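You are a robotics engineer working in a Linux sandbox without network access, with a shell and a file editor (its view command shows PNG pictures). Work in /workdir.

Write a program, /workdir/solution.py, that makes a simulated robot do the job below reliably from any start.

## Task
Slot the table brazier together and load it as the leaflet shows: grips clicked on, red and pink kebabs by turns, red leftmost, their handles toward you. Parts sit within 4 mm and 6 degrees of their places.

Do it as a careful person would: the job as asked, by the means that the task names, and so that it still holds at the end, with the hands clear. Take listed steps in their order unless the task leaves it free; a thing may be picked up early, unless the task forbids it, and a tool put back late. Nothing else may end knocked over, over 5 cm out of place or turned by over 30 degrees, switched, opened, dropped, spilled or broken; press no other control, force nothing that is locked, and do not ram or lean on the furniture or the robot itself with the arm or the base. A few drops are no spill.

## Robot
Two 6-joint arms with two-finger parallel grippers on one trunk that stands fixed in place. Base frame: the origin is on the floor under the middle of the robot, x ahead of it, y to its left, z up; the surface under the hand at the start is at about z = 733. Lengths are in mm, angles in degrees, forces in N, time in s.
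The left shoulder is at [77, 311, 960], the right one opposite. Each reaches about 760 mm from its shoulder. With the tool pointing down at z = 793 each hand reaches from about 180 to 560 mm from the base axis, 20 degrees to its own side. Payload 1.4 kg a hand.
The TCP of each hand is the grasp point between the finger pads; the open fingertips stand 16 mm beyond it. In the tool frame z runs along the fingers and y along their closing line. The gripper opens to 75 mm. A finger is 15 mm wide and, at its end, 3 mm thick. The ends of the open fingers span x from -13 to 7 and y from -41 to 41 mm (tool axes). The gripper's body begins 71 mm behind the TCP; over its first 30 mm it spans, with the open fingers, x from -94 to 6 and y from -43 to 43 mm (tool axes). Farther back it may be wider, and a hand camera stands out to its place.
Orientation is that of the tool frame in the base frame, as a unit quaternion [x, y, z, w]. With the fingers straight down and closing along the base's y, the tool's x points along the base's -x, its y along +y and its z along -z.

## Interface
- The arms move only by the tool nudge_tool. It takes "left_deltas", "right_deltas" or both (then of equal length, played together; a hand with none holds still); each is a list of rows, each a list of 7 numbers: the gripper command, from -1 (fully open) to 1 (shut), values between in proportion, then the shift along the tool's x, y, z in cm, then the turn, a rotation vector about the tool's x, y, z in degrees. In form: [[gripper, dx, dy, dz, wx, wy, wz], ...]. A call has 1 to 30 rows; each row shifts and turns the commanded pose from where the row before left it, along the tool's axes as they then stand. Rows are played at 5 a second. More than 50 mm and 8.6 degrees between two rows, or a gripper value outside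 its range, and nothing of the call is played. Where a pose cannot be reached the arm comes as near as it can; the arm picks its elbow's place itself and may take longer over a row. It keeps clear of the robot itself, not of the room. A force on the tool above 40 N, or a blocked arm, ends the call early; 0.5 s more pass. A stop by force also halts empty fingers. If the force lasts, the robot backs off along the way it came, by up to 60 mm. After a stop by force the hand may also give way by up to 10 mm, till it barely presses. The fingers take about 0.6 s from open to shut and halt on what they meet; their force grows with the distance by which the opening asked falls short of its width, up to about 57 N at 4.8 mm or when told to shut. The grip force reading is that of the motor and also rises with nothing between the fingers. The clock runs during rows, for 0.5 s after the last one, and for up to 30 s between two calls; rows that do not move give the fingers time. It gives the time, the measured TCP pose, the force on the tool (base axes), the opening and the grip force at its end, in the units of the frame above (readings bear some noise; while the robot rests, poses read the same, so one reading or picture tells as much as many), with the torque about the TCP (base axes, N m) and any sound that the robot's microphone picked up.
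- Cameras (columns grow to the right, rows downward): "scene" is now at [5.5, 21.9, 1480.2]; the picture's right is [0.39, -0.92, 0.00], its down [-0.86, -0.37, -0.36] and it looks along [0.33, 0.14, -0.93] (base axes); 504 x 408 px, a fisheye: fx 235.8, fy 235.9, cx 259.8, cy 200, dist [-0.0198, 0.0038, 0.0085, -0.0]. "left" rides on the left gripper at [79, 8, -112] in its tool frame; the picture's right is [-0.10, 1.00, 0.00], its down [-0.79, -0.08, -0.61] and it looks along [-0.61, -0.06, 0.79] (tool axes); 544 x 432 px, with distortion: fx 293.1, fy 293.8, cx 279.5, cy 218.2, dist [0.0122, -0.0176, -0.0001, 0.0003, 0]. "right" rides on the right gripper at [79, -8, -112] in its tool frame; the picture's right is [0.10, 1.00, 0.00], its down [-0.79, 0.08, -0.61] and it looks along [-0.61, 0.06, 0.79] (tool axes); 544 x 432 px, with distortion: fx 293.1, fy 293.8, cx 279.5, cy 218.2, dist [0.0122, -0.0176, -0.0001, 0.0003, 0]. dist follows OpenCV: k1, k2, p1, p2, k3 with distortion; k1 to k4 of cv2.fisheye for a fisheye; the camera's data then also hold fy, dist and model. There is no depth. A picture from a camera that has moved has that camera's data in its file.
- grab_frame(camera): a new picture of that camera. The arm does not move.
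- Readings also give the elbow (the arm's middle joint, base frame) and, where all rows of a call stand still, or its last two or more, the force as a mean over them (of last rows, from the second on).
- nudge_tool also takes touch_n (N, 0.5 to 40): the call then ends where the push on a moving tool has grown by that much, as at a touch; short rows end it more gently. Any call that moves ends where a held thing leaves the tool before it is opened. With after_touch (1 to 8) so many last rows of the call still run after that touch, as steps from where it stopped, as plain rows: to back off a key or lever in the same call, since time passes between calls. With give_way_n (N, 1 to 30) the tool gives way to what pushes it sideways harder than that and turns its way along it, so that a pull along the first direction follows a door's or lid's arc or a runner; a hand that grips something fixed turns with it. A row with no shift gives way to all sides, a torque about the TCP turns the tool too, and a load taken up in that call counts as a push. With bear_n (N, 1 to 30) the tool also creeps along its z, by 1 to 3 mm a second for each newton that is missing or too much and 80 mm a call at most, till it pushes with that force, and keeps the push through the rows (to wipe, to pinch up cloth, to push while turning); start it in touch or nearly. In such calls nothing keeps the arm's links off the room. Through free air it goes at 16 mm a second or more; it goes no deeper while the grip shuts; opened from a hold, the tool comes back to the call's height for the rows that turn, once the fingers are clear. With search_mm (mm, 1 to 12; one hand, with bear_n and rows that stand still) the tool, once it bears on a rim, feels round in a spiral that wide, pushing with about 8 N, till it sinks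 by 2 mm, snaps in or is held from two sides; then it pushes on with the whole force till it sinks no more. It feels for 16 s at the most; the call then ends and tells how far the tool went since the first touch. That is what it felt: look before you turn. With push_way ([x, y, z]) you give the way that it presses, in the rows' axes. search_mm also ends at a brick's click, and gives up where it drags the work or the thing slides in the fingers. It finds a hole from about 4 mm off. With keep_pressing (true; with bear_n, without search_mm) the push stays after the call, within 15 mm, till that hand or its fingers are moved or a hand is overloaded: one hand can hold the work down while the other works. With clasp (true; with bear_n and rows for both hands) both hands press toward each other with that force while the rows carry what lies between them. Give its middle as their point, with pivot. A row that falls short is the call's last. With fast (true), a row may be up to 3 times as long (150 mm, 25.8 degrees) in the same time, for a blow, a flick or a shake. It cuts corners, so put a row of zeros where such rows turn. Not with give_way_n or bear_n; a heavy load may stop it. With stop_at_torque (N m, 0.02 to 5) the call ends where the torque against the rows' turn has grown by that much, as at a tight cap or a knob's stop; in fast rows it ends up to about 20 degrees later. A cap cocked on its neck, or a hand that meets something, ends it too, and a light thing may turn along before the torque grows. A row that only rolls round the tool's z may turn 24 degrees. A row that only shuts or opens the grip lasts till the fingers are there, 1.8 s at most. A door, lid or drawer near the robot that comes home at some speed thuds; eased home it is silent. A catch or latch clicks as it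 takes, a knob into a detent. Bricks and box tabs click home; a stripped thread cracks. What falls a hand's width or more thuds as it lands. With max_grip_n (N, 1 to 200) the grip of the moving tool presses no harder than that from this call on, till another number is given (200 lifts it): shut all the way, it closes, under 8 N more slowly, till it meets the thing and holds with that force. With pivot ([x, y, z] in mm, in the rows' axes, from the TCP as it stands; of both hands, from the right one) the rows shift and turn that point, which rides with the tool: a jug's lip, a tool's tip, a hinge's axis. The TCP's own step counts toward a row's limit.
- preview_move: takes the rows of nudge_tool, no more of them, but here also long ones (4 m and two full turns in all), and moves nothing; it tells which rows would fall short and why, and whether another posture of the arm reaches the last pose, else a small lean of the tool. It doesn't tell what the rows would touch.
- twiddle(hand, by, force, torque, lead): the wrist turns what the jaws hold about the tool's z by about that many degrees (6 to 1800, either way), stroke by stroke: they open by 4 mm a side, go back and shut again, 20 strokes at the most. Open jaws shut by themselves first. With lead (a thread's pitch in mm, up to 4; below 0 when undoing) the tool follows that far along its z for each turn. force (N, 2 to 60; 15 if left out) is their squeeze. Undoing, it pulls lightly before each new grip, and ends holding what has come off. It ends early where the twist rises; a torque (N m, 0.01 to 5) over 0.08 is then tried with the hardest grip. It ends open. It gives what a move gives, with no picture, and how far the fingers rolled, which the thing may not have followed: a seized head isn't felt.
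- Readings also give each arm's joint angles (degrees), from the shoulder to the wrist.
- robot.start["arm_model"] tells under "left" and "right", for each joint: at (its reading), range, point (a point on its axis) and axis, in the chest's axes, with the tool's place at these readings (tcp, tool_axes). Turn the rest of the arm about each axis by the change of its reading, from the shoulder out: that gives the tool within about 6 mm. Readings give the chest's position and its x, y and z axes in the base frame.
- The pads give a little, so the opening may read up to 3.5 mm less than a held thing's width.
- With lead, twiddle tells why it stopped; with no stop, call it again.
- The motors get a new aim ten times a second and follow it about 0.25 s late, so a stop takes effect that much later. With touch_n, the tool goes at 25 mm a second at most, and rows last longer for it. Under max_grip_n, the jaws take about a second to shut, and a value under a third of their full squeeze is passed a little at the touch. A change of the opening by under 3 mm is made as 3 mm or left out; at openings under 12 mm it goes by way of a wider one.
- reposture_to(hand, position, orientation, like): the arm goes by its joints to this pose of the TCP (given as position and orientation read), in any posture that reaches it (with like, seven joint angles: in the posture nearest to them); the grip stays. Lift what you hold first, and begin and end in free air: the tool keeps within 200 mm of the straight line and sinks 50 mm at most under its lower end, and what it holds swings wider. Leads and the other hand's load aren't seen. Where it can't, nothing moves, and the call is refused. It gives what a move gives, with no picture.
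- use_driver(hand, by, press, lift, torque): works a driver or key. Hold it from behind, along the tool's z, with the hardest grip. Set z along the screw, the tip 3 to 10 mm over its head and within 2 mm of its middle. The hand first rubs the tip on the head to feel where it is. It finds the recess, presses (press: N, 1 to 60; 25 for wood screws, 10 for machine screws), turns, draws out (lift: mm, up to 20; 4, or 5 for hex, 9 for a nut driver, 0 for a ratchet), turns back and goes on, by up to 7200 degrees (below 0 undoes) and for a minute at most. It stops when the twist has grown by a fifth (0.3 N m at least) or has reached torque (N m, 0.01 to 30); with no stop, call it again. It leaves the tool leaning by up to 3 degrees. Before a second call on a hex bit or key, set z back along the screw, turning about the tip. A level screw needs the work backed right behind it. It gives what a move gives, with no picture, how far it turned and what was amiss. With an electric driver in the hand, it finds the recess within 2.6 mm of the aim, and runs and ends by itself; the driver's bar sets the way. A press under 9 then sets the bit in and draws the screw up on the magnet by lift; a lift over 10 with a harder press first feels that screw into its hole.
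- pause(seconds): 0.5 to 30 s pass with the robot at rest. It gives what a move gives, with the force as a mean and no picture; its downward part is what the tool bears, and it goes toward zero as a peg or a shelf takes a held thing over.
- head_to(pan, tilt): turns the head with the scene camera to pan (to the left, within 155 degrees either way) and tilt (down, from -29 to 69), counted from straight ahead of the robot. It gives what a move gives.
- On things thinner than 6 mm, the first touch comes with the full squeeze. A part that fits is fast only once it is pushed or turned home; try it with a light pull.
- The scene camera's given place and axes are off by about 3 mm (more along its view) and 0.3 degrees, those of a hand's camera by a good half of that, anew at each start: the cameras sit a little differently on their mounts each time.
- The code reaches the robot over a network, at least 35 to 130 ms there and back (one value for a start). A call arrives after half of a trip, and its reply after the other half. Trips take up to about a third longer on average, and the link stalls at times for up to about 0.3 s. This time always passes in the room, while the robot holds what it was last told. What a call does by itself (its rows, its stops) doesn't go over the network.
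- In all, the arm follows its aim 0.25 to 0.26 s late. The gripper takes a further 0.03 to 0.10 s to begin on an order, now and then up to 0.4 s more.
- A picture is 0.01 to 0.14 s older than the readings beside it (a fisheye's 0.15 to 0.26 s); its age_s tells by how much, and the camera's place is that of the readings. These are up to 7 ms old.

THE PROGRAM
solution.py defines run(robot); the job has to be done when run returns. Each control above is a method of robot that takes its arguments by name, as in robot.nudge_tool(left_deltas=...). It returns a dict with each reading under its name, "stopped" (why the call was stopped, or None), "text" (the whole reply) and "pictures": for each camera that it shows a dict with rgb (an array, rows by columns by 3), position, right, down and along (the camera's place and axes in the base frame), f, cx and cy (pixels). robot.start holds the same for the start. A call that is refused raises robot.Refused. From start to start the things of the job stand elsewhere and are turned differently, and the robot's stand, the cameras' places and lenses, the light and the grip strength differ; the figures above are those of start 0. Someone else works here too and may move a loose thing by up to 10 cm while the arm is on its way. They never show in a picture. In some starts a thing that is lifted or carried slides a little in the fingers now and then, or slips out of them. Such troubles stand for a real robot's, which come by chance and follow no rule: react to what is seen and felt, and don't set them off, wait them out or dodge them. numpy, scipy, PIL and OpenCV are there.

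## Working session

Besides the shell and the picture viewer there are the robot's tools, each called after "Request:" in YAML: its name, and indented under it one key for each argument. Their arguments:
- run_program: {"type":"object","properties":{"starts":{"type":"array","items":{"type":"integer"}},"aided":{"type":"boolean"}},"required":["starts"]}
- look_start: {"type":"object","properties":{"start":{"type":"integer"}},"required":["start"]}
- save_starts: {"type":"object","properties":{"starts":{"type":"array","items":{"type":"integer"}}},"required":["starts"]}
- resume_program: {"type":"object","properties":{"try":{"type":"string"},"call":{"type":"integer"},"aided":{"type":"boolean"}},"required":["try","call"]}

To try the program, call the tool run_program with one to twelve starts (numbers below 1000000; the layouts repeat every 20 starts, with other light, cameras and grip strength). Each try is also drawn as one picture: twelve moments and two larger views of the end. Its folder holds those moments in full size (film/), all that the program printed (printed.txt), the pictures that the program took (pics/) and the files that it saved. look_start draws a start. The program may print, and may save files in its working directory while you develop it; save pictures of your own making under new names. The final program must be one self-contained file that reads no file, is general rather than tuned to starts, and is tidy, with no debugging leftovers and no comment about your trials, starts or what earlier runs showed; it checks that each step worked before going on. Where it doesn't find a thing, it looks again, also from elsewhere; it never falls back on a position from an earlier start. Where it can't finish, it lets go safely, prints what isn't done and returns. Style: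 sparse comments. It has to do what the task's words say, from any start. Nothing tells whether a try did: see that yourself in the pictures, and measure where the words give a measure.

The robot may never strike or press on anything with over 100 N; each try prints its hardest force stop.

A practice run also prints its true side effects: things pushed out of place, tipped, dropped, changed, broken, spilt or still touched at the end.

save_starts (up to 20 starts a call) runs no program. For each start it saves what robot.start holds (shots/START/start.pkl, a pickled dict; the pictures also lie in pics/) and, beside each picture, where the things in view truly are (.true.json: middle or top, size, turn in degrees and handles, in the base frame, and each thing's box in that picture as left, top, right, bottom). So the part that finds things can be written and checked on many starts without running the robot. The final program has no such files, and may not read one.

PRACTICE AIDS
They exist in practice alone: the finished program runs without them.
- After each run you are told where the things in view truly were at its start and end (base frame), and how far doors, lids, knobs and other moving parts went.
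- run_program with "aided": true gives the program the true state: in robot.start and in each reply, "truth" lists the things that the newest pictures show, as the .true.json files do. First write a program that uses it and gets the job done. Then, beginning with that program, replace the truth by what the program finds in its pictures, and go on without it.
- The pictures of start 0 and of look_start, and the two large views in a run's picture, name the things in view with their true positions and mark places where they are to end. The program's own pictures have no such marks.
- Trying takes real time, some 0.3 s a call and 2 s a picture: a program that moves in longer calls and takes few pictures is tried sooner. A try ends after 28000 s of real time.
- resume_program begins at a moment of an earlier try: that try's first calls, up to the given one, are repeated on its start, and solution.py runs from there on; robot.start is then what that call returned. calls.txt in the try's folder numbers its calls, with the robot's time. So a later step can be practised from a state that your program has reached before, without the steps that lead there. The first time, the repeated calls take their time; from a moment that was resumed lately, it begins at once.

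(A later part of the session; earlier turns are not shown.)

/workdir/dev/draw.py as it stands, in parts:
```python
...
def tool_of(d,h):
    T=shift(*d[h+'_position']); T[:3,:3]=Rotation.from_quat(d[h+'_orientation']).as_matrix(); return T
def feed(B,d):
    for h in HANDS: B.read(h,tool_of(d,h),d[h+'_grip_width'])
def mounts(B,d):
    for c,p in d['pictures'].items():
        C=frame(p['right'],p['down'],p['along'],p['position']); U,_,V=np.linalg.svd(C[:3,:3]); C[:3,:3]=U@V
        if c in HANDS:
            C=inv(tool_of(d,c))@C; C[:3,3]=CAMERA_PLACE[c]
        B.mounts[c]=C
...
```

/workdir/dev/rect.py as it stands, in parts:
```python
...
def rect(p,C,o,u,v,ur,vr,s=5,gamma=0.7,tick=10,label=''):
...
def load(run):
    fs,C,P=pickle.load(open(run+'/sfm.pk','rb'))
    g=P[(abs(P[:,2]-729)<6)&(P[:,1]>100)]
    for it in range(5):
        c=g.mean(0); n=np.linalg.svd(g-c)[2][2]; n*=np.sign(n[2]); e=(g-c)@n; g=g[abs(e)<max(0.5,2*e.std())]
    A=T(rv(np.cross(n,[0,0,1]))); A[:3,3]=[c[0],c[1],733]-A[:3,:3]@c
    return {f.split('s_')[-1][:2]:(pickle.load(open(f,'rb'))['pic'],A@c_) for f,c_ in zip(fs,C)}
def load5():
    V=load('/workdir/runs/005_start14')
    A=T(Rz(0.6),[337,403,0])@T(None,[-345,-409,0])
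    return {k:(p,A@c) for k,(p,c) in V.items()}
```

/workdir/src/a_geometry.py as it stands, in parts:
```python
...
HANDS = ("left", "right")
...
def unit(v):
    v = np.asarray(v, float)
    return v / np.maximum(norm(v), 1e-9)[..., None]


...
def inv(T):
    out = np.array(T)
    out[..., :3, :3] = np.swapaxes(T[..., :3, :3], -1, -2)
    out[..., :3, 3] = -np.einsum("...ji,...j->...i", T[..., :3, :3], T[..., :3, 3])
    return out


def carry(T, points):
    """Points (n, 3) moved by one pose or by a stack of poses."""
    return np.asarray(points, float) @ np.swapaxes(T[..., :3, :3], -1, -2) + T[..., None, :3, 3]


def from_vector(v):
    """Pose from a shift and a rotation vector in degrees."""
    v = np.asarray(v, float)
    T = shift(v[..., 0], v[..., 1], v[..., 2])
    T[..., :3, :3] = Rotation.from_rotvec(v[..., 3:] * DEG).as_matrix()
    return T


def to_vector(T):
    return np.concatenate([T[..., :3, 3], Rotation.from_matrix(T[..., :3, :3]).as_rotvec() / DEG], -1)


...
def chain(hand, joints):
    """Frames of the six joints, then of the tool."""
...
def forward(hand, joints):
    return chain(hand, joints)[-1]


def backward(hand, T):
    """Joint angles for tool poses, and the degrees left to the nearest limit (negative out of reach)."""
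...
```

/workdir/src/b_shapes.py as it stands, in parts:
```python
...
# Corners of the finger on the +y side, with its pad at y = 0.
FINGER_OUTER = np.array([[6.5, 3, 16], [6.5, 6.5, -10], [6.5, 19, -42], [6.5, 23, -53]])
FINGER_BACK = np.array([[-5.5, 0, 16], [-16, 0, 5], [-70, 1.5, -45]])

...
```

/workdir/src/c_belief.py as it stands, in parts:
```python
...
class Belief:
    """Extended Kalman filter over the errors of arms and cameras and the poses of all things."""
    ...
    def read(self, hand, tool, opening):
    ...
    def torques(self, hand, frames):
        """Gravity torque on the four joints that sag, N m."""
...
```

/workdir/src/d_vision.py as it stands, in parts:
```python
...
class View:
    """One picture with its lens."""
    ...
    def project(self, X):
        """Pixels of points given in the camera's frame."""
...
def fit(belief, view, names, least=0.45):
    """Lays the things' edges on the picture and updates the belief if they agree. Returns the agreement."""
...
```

View /workdir/v/m0.png

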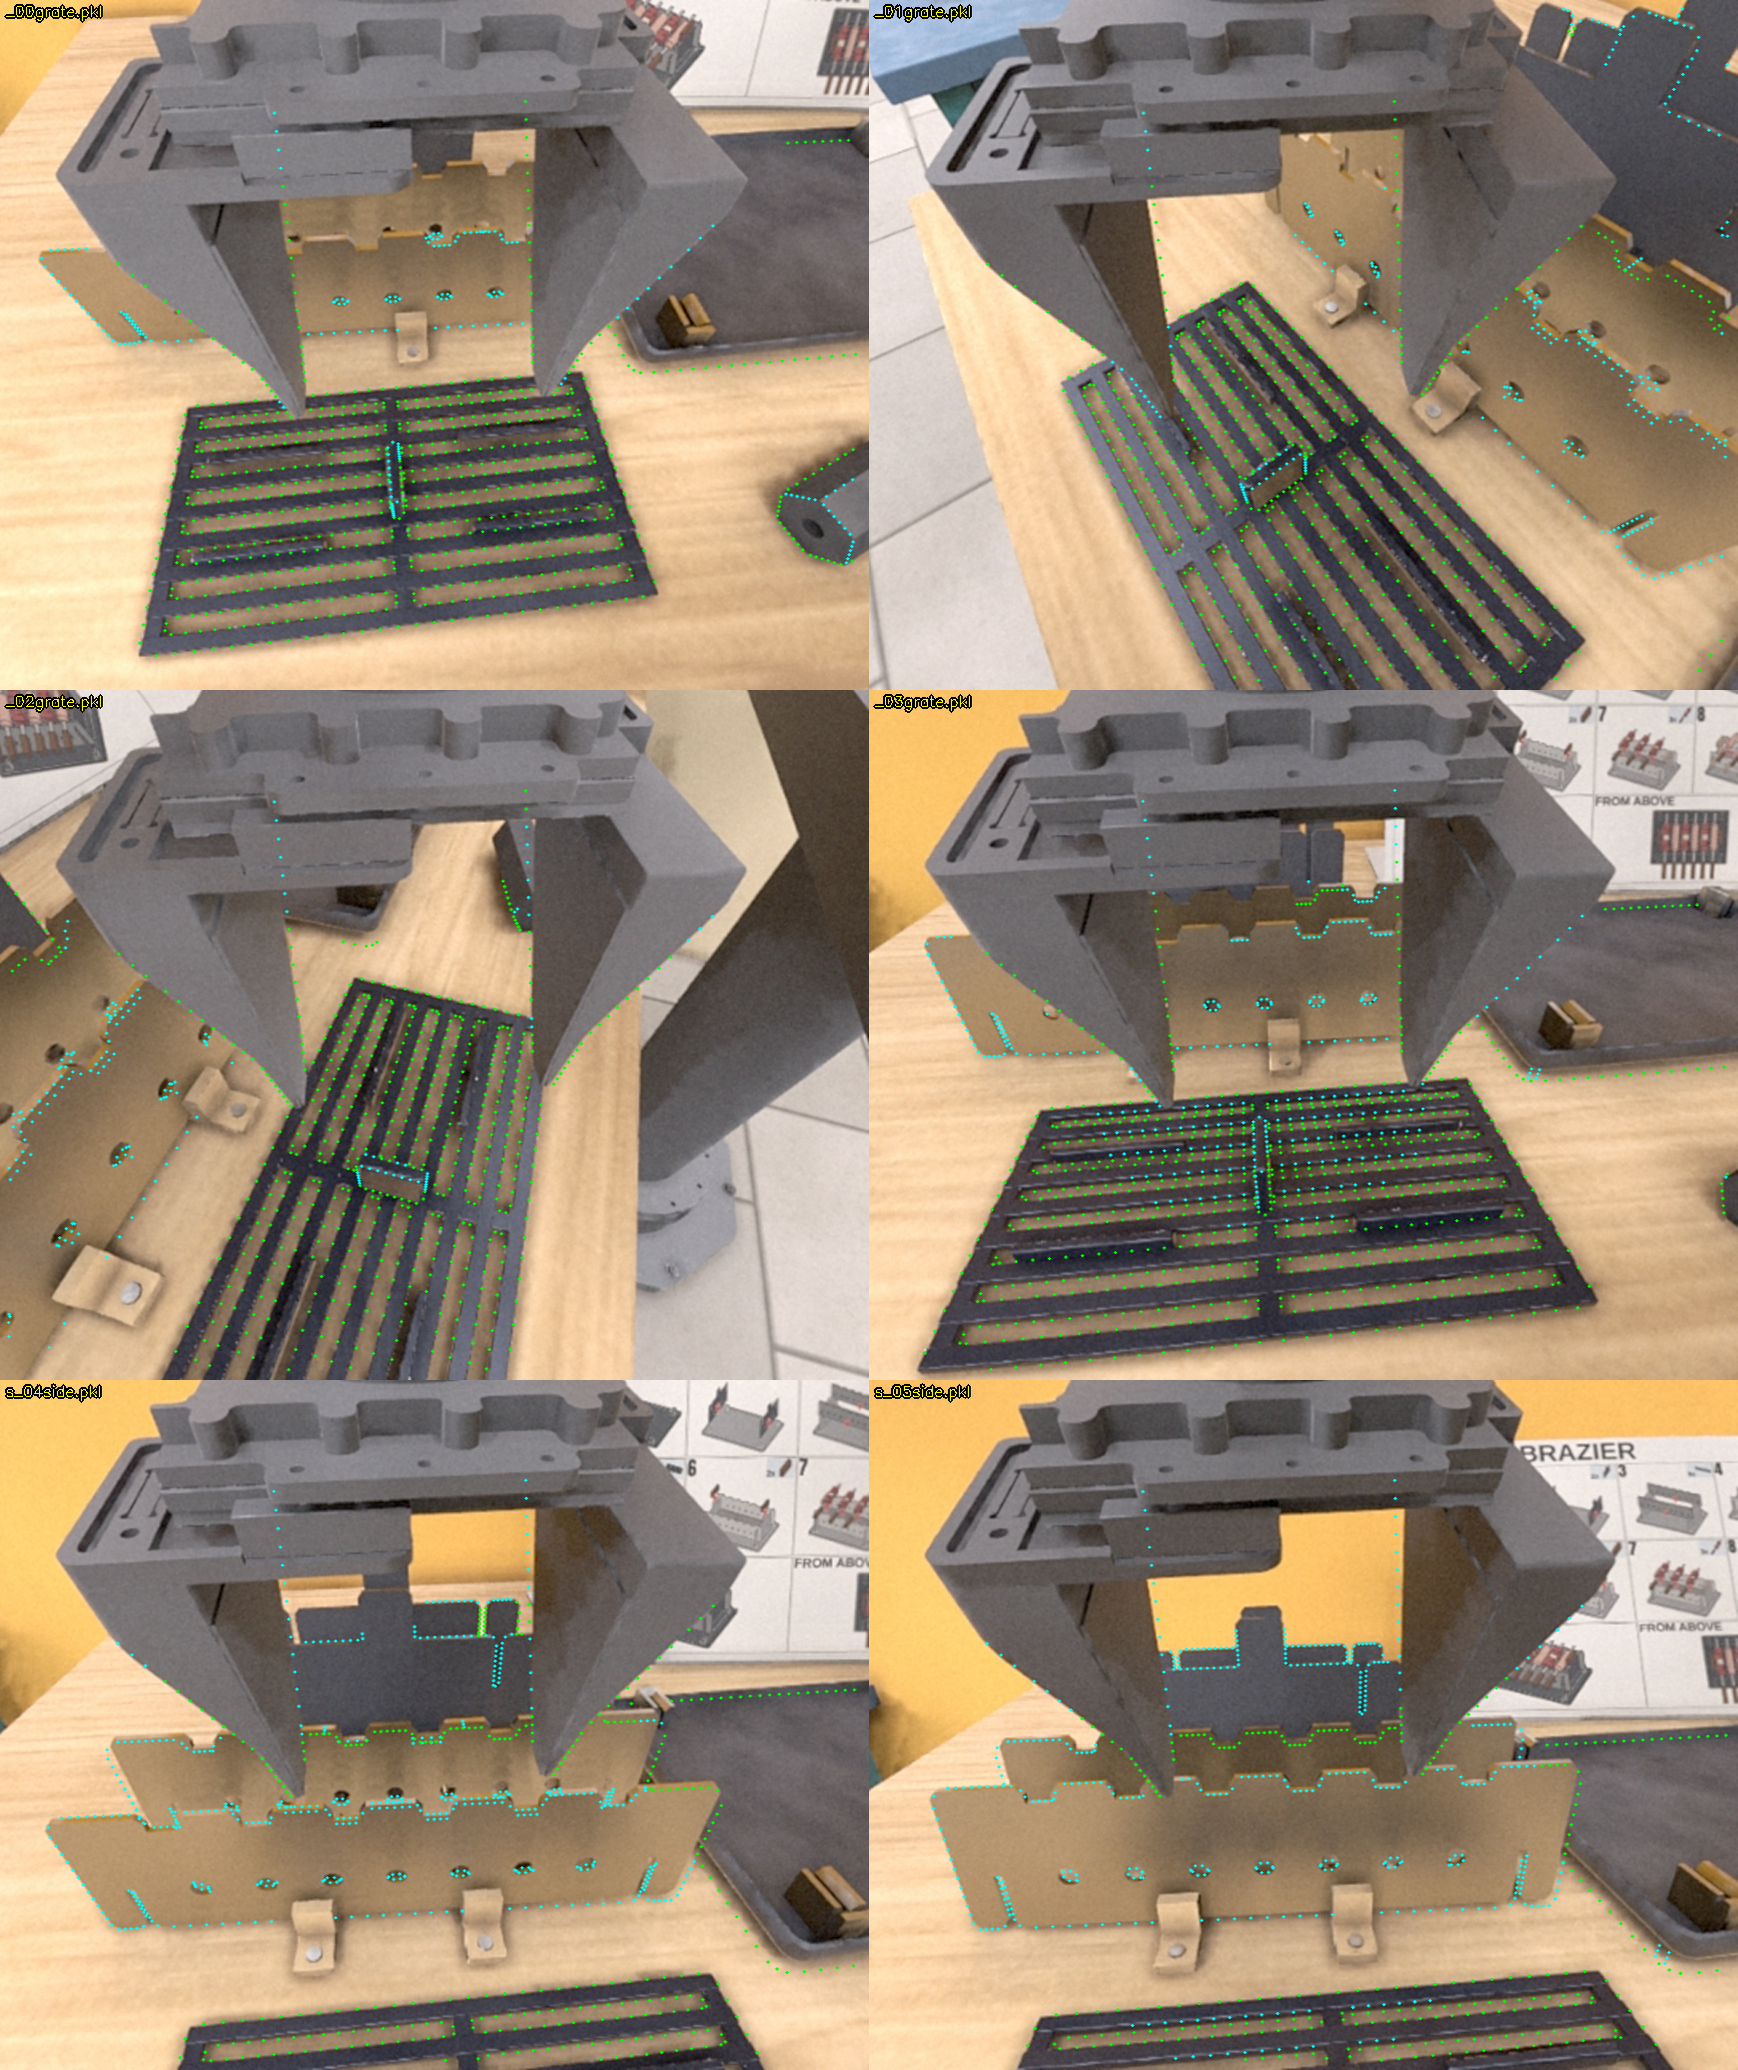

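View /workdir/v/m1.png

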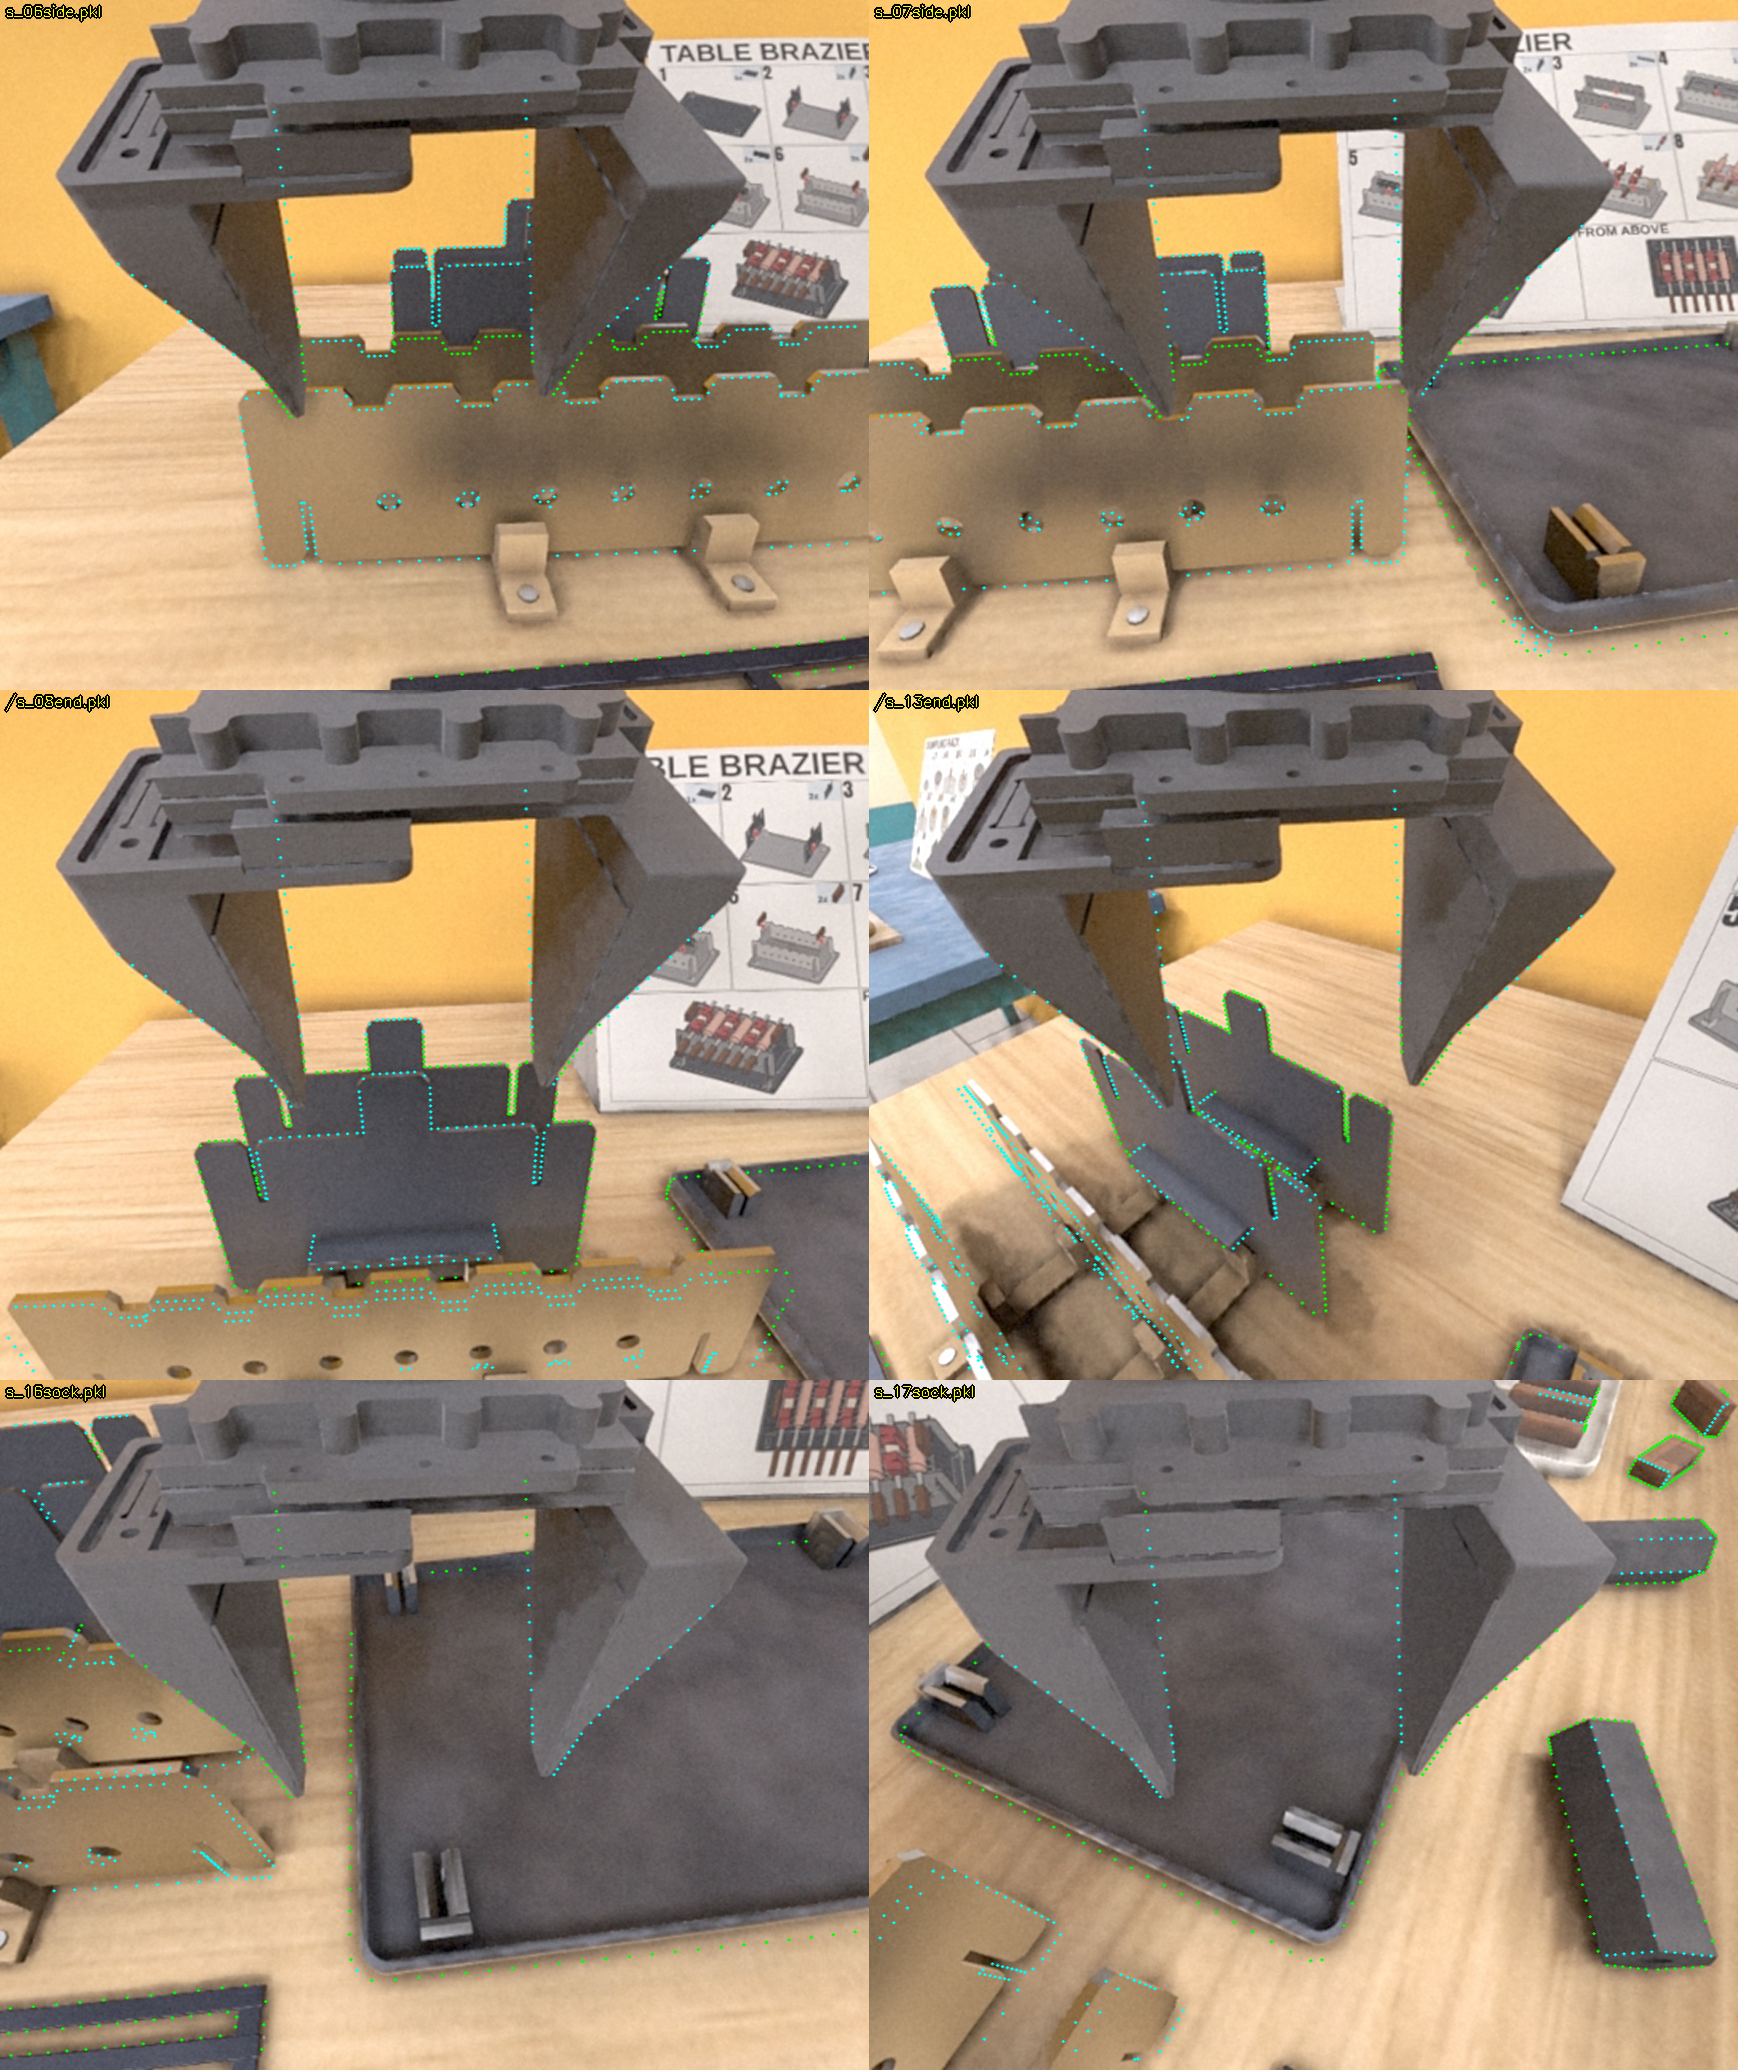

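```bash
cd /workdir/dev; cat > t2.py <<'E'
from draw import *
import pickle,glob,rect
from scipy.optimize import least_squares
np.set_printoptions(precision=2,suppress=True,linewidth=170)
V=rect.load5()
d=pickle.load(open('/workdir/shots/14/start.pkl','rb'))
B=Belief(); feed(B,d); mounts(B,d)
data={h:[] for h in HANDS}
for f in sorted(glob.glob('/workdir/runs/005_start14/s_*.pkl')):
    s=pickle.load(open(f,'rb')); k=f.split('s_')[-1][:2]
    if k in V:
        h=s['cam']; T=tool_of(s['last'],h); Tt=V[k][1]@inv(B.mounts[h]); data[h].append((T,Tt))
        print(k,h[0],backward(h,T)[0].round(0),'tool',to_vector(inv(T)@Tt),'w',Tt[:3,3]-T[:3,3])
h='left'
A=np.array([backward(h,T)[0] for T,_ in data[h]]); TT=np.array([t for _,t in data[h]]); tau=B.torques(h,chain(h,A))
print(tau.mean(0),tau.std(0))
def model(p):
    a=A+p[:6]; a[:,1:5]+=tau*p[6:10]
    return from_vector(p[10:16])@forward(h,a)@from_vector(p[16:22])
for name,sg in [('j+sag',[5]*6+[2]*4+[2,2,2,.1,.1,.2]+[2,2,2,.2,.2,.2]),('j+sag+stand',[5]*6+[2]*4+[20,20,20,.1,.1,.2]+[2,2,2,.2,.2,.2]),('tool',[.01]*6+[.001]*4+[2,2,2,.1,.1,.2]+[20,20,20,5,5,5]),('j+tool',[5]*6+[.001]*4+[2,2,2,.1,.1,.2]+[20,20,20,5,5,5]),('j+sag+tool',[5]*6+[2]*4+[2,2,2,.1,.1,.2]+[20,20,20,5,5,5])]:
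    sg=np.array(sg,float)
    r=least_squares(lambda p:np.r_[(to_vector(inv(model(p))@TT)/[1,1,1,.2,.2,.2]).ravel(),p/sg],np.zeros(22))
    e=to_vector(inv(model(r.x))@TT)
    print(name,round(r.cost),e.std(0),'\n   ',r.x[:6],r.x[6:10],r.x[10:16],r.x[16:])
E
python3 t2.py
```

```text
Traceback (most recent call last):
  File "/workdir/dev/t2.py", line 5, in <module>
    V=rect.load5()
  File "/workdir/dev/rect.py", line 40, in load5
    V=load('/workdir/runs/005_start14')
  File "/workdir/dev/rect.py", line 38, in load
    return {f.split('s_')[-1][:2]:(pickle.load(open(f,'rb'))['pic'],A@c_) for f,c_ in zip(fs,C)}
                                               ~~~~^^^^^^^^
FileNotFoundError: [Errno 2] No such file or directory: 'runs/005_start14/s_00grate.pkl'
```

```bash
cd /workdir; python3 dev/t2.py
```

```text
00 l [16. 20. 20. 50. -0. 17.] tool [ 0.04 -4.56 -5.76 -0.8   3.71 -1.84] w [-0.04 -4.54  5.78]
01 l [ 25.  24.  21.  44.  -0. -34.] tool [ 6.9  -4.55 -3.22 -2.94  1.34 -2.07] w [ 0.45 -8.26  3.22]
02 l [10. 15. 35. 40. -0. 79.] tool [-0.76 -0.22 -4.45  2.93  2.3  -1.79] w [ 0.03 -0.77  4.45]
03 l [21.  5. 47. 19. -7. 20.] tool [ 1.96 -4.63 -2.31 -0.51  4.05 -2.51] w [-2.64 -4.62  1.5 ]
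04 l [20. 18. 19. 34. -7. 19.] tool [ 2.24 -4.59 -0.75 -0.52  3.99 -2.48] w [-2.37 -4.59 -0.07]
05 l [ 24.   6.  42.  11. -13.  20.] tool [ 4.09 -6.28  1.93 -0.47  4.15 -2.72] w [-2.23 -6.3  -3.92]
06 l [ 35.  23.  25.  13. -19.  30.] tool [ 4.28 -7.34  3.29  0.27  4.11 -3.21] w [-1.53 -7.33 -5.2 ]
07 l [ 6. 11. 42.  2. -3.  5.] tool [ 3.79 -1.64  1.98 -1.49  3.92 -2.15] w [-1.98 -1.63 -3.79]
08 l [17. 27.  1. 34. -8. 15.] tool [ 3.2  -4.03  2.27 -0.75  4.17 -2.4 ] w [-1.63 -4.04 -3.57]
13 l [  4.  46. -33.  62.  13. -39.] tool [ 1.9  -0.97  3.68 -2.98  1.57 -0.8 ] w [ 0.28 -1.07 -4.1 ]
16 l [ -9.  46.  -8.  51.   0. -10.] tool [-1.62  2.83 -3.   -2.36  3.55 -1.89] w [1.59 2.83 3.01]
17 l [-18.  41.   1.  48.  -0.  42.] tool [ 4.43  5.06 -3.59  0.88  3.74 -1.83] w [2.16 6.37 3.58]
18 l [-12.  23.  31.  11.   5. -11.] tool [ 1.67  1.42  0.42 -2.54  3.49 -1.31] w [-1.32  1.42 -1.1 ]
19 l [-14.  31.  16.  40. -10.  75.] tool [ 4.87  1.07 -2.94  2.61  3.09 -2.3 ] w [1.04 5.31 2.04]
21 l [-27.  27.  22.  41.   0.  -7.] tool [-0.99  6.04 -4.19 -2.57  2.94 -1.66] w [2.97 5.34 4.19]
22 l [-14.  51. -35.  19.  -5.   3.] tool [10.18  0.83 10.54 -1.66  4.4  -1.92] w [  2.95  -0.12 -14.38]
23 l [-22.  61. -52.  27.   1.  -1.] tool [14.61  6.65 10.47 -2.25  4.59 -1.77] w [  2.61   6.16 -17.97]
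24 l [-14.  53. -27.  10.  -5.   3.] tool [12.15  3.79 10.65 -1.92  4.42 -2.11] w [  2.69   3.07 -16.08]
25 l [-22.  60. -40.  15.   1.  -1.] tool [11.47  2.45 10.69 -2.01  4.4  -1.55] w [  3.02   1.5  -15.51]
26 r [  5.  32. -13.  71.   0.   5.] tool [ -9.76 -10.92  -4.49  -0.74   3.07   0.84] w [  9.78 -10.9    4.5 ]
27 r [15. 44. -7. 53.  0. 15.] tool [-4.08 -7.93  0.45 -0.09  2.13  1.65] w [ 4.11 -7.91 -0.47]
28 r [ 13.  66. -48.  72.   0.  13.] tool [-4.01 -6.95  3.11 -0.47  2.21  1.32] w [ 3.99 -6.96 -3.11]
29 r [ 23.  36.   1.  57. -14.  92.] tool [-9.7   2.36 -4.16  0.87 -0.48 -0.77] w [ 5.48 -6.86  6.32]
31 r [24. 31. 25. 34. -0. 25.] tool [ -0.03 -11.59  -7.63  -0.06   2.42   2.43] w [ -0.23 -11.54   7.7 ]
32 r [ 37.  29.  28.  33.  -0. -29.] tool [ 6.27 -2.62 -7.2  -2.91  1.07 -0.68] w [-0.22 -6.73  7.25]
33 r [ 35.  13.  48.  16. -21.  57.] tool [ -5.59 -10.48  -2.17   1.88   2.68   0.38] w [ -0.54 -11.26   4.34]
34 r [ 35.  16.  43.  29.   9. -75.] tool [ 5.21  1.75 -9.14 -2.85 -1.03 -0.25] w [ 0.56 -6.87  8.14]
35 r [ 13.  21.  40.  29.   0. -14.] tool [ 4.43 -9.23 -9.5  -2.44  4.8   2.5 ] w [  0.21 -10.25   9.48]
36 r [-7. 16. 47. 27. -0. 56.] tool [-2.86 -1.71 -4.04 -0.69  3.28  2.62] w [-0.23 -3.31  4.06]
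38 r [ 30.  70. -58.  24.  -9.   7.] tool [ 15.85 -12.45   6.25  -0.26   4.35   1.45] w [ -0.11 -13.01 -16.61]
[8.44 4.65 0.48 0.01] [2.43 0.71 0.45 0.04]
j+sag 68 [0.88 1.11 0.74 0.24 0.17 0.16] 
    [ 0.56  0.11  0.39  2.99  1.82 -1.85] [ 0.08 -0.22  0.97  0.52] [ 8.9  -3.43  3.29  0.07  0.07 -0.5 ] [ 1.81  0.37 -0.32  0.13  0.11 -0.01]
j+sag+stand 47 [0.84 1.13 0.63 0.19 0.18 0.15] 
    [ 0.02  0.37  0.59  2.71  1.91 -1.86] [ 0.08 -0.21  0.99  1.23] [15.82 -5.22  4.72 -0.01 -0.16 -0.01] [ 1.87  0.53 -0.25  0.13  0.09 -0.01]
tool 771 [1.41 3.14 1.97 1.15 0.64 0.53] 
    [ 0.    0.03  0.04  0.03  0.01 -0.  ] [ 0.  0.  0. -0.] [-8.76  0.92  3.31  0.51  1.32  0.74] [ 5.99 -1.26 -5.4  -0.54  2.29 -1.48]
j+tool 106 [0.93 1.17 0.81 0.27 0.4  0.17] 
    [ 0.57  1.27 -0.42  2.61  1.6  -0.94] [ 0.  0.  0. -0.] [ 9.01 -1.75  2.61  0.17  0.07 -0.49] [ 1.68 -0.08 -4.06 -0.01  0.28 -0.93]
j+sag+tool 68 [0.88 1.11 0.74 0.23 0.18 0.16] 
    [ 0.56  0.09  0.41  2.98  1.84 -0.93] [ 0.08 -0.23  0.97  0.45] [ 8.89 -3.53  3.22  0.07  0.07 -0.5 ] [ 1.92 -0.37 -0.36  0.15  0.13 -0.92]
```

```bash
cd /workdir; cat > dev/fing.py <<'E'
# triangulate finger corners from silhouettes
from draw import *
import pickle,glob
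from scipy.optimize import least_squares
np.set_printoptions(precision=2,suppress=True,linewidth=170)
import b_shapes
obs=[]
def add(group,d,h,pic,B):
    v=View(h,pic); B2=pickle.loads(pickle.dumps(B)); feed(B2,d)
    r=fit(B2,v,[h])
    if not r.ok: return
    E=r.E; pts=r.uv+E.across*r.miss[:,None]
    good=r.match>0.1
    obs.append((group,h,B2.opening[h],v,B2.mounts[h],pts[good],E.line[good].astype(int),r.quality))
d14=pickle.load(open('/workdir/shots/14/start.pkl','rb'))
for f in sorted(glob.glob('/workdir/runs/007_start14/s_left*.pkl')+glob.glob('/workdir/runs/007_start14/s_right*.pkl')):
    s=pickle.load(open(f,'rb')); B=Belief(); feed(B,d14); mounts(B,d14); add('14'+s['cam'],s['last'],s['cam'],s['pic'],B)
for s in glob.glob('/workdir/shots/*'):
    d=pickle.load(open(s+'/start.pkl','rb')); B=Belief(); feed(B,d); mounts(B,d)
    for h in HANDS: add(s.split('/')[-1]+h,d,h,d['pictures'][h],B)
print(len(obs),np.array([o[-1] for o in obs]))
groups=sorted({o[0] for o in obs}); V0=np.vstack([FINGER_OUTER,FINGER_BACK]); no=len(FINGER_OUTER)
pairs=[(i,i+1) for i in range(no-1)]+[(i,i+1) for i in range(no,len(V0)-1)]
sv=np.full(V0.shape,1.5); sv[0]=[.3,1,.3]; sv[no]=[1,.2,1]; sv[1:no,0]=.5
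def res(p):
    V=V0+p[:V0.size].reshape(-1,3); out=[p[:V0.size]/sv.ravel(),(p[V0.size:].reshape(-1,6)/[1.5,1.5,1.5,.2,.2,.2]).ravel()]
    for g,h,w,v,M,pts,line,_ in obs:
        k=V0.size+6*groups.index(g); C=inv(M@from_vector(p[k:k+6]))
        U=np.array([v.project(carry(C,(V+[0,w/2,0])*[1,a,1])) for a in (1,-1)])
        P=np.array(pairs); f=line//len(pairs); l=line%len(pairs)
        a=U[f,P[l,0]]; b=U[f,P[l,1]]; t=unit(b-a); e=(t[:,0]*(pts-a)[:,1]-t[:,1]*(pts-a)[:,0])/.5
        out.append(np.sign(e)*np.sqrt(np.log1p(e*e))*(1 if g[:2]=='14' else .5))
    return np.concatenate(out)
r=least_squares(res,np.zeros(V0.size+6*len(groups)),max_nfev=8)
print(V0+r.x[:V0.size].reshape(-1,3)); m=r.x[V0.size:].reshape(-1,6)
for h in HANDS:
    k=[g.endswith(h) for g in groups]; print(h,m[k].mean(0),m[k].std(0))
print(np.abs(r.fun).mean())
E
python3 - <<'E'
import re
p='/workdir/src/b_shapes.py'; s=open(p).read()
s=s.replace("FINGER_BACK = np.array([[-5.5, 0, 16], [-16, 0, 5], [-70, 1.5, -45]])","FINGER_BACK = np.array([[-5.5, 0, 16], [-18, 0, 2], [-35, 1, -13]])")
s=s.replace("FINGER_OUTER = np.array([[6.5, 3, 16], [6.5, 6.5, -10], [6.5, 19, -42], [6.5, 23, -53]])","FINGER_OUTER = np.array([[6.5, 1.5, 16], [6.5, 5, -4], [6.5, 19, -42], [6.5, 22.5, -52]])")
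open(p,'w').write(s)
E
cd dev; time python3 fing.py
```

```text
65 [0.78 0.91 0.93 0.93 0.79 0.93 0.95 0.98 0.8  0.86 0.58 0.61 0.7  0.77 0.62 0.66 0.81 0.74 0.66 0.92 0.68 0.93 0.82 0.75 0.71 0.91 0.86 0.72 0.72 0.85 0.49 0.5  0.74
 0.54 0.79 0.82 0.82 0.7  0.77 0.95 0.7  0.94 0.75 0.65 0.51 0.72 0.76 0.67 0.68 0.65 0.74 0.89 0.61 0.64 0.76 0.9  0.78 0.59 0.68 0.54 0.58 0.58 0.83 0.79 0.91]
[[  6.38   2.16  16.01]
 [  6.18   6.87  -9.68]
 [  7.33  18.49 -41.52]
 [  7.83  22.12 -51.67]
 [ -5.26   0.05  15.78]
 [-17.6   -0.02   1.61]
 [-33.4    1.2  -14.55]]
left [ 0.27  0.21 -0.05 -0.01  0.04  0.04] [0.84 0.84 1.47 0.05 0.06 0.07]
right [0.39 0.11 0.59 0.   0.03 0.02] [0.95 0.95 1.65 0.05 0.05 0.05]
0.30016183619790304
real	0m24.648s
user	0m28.562s
sys	0m0.483s
```

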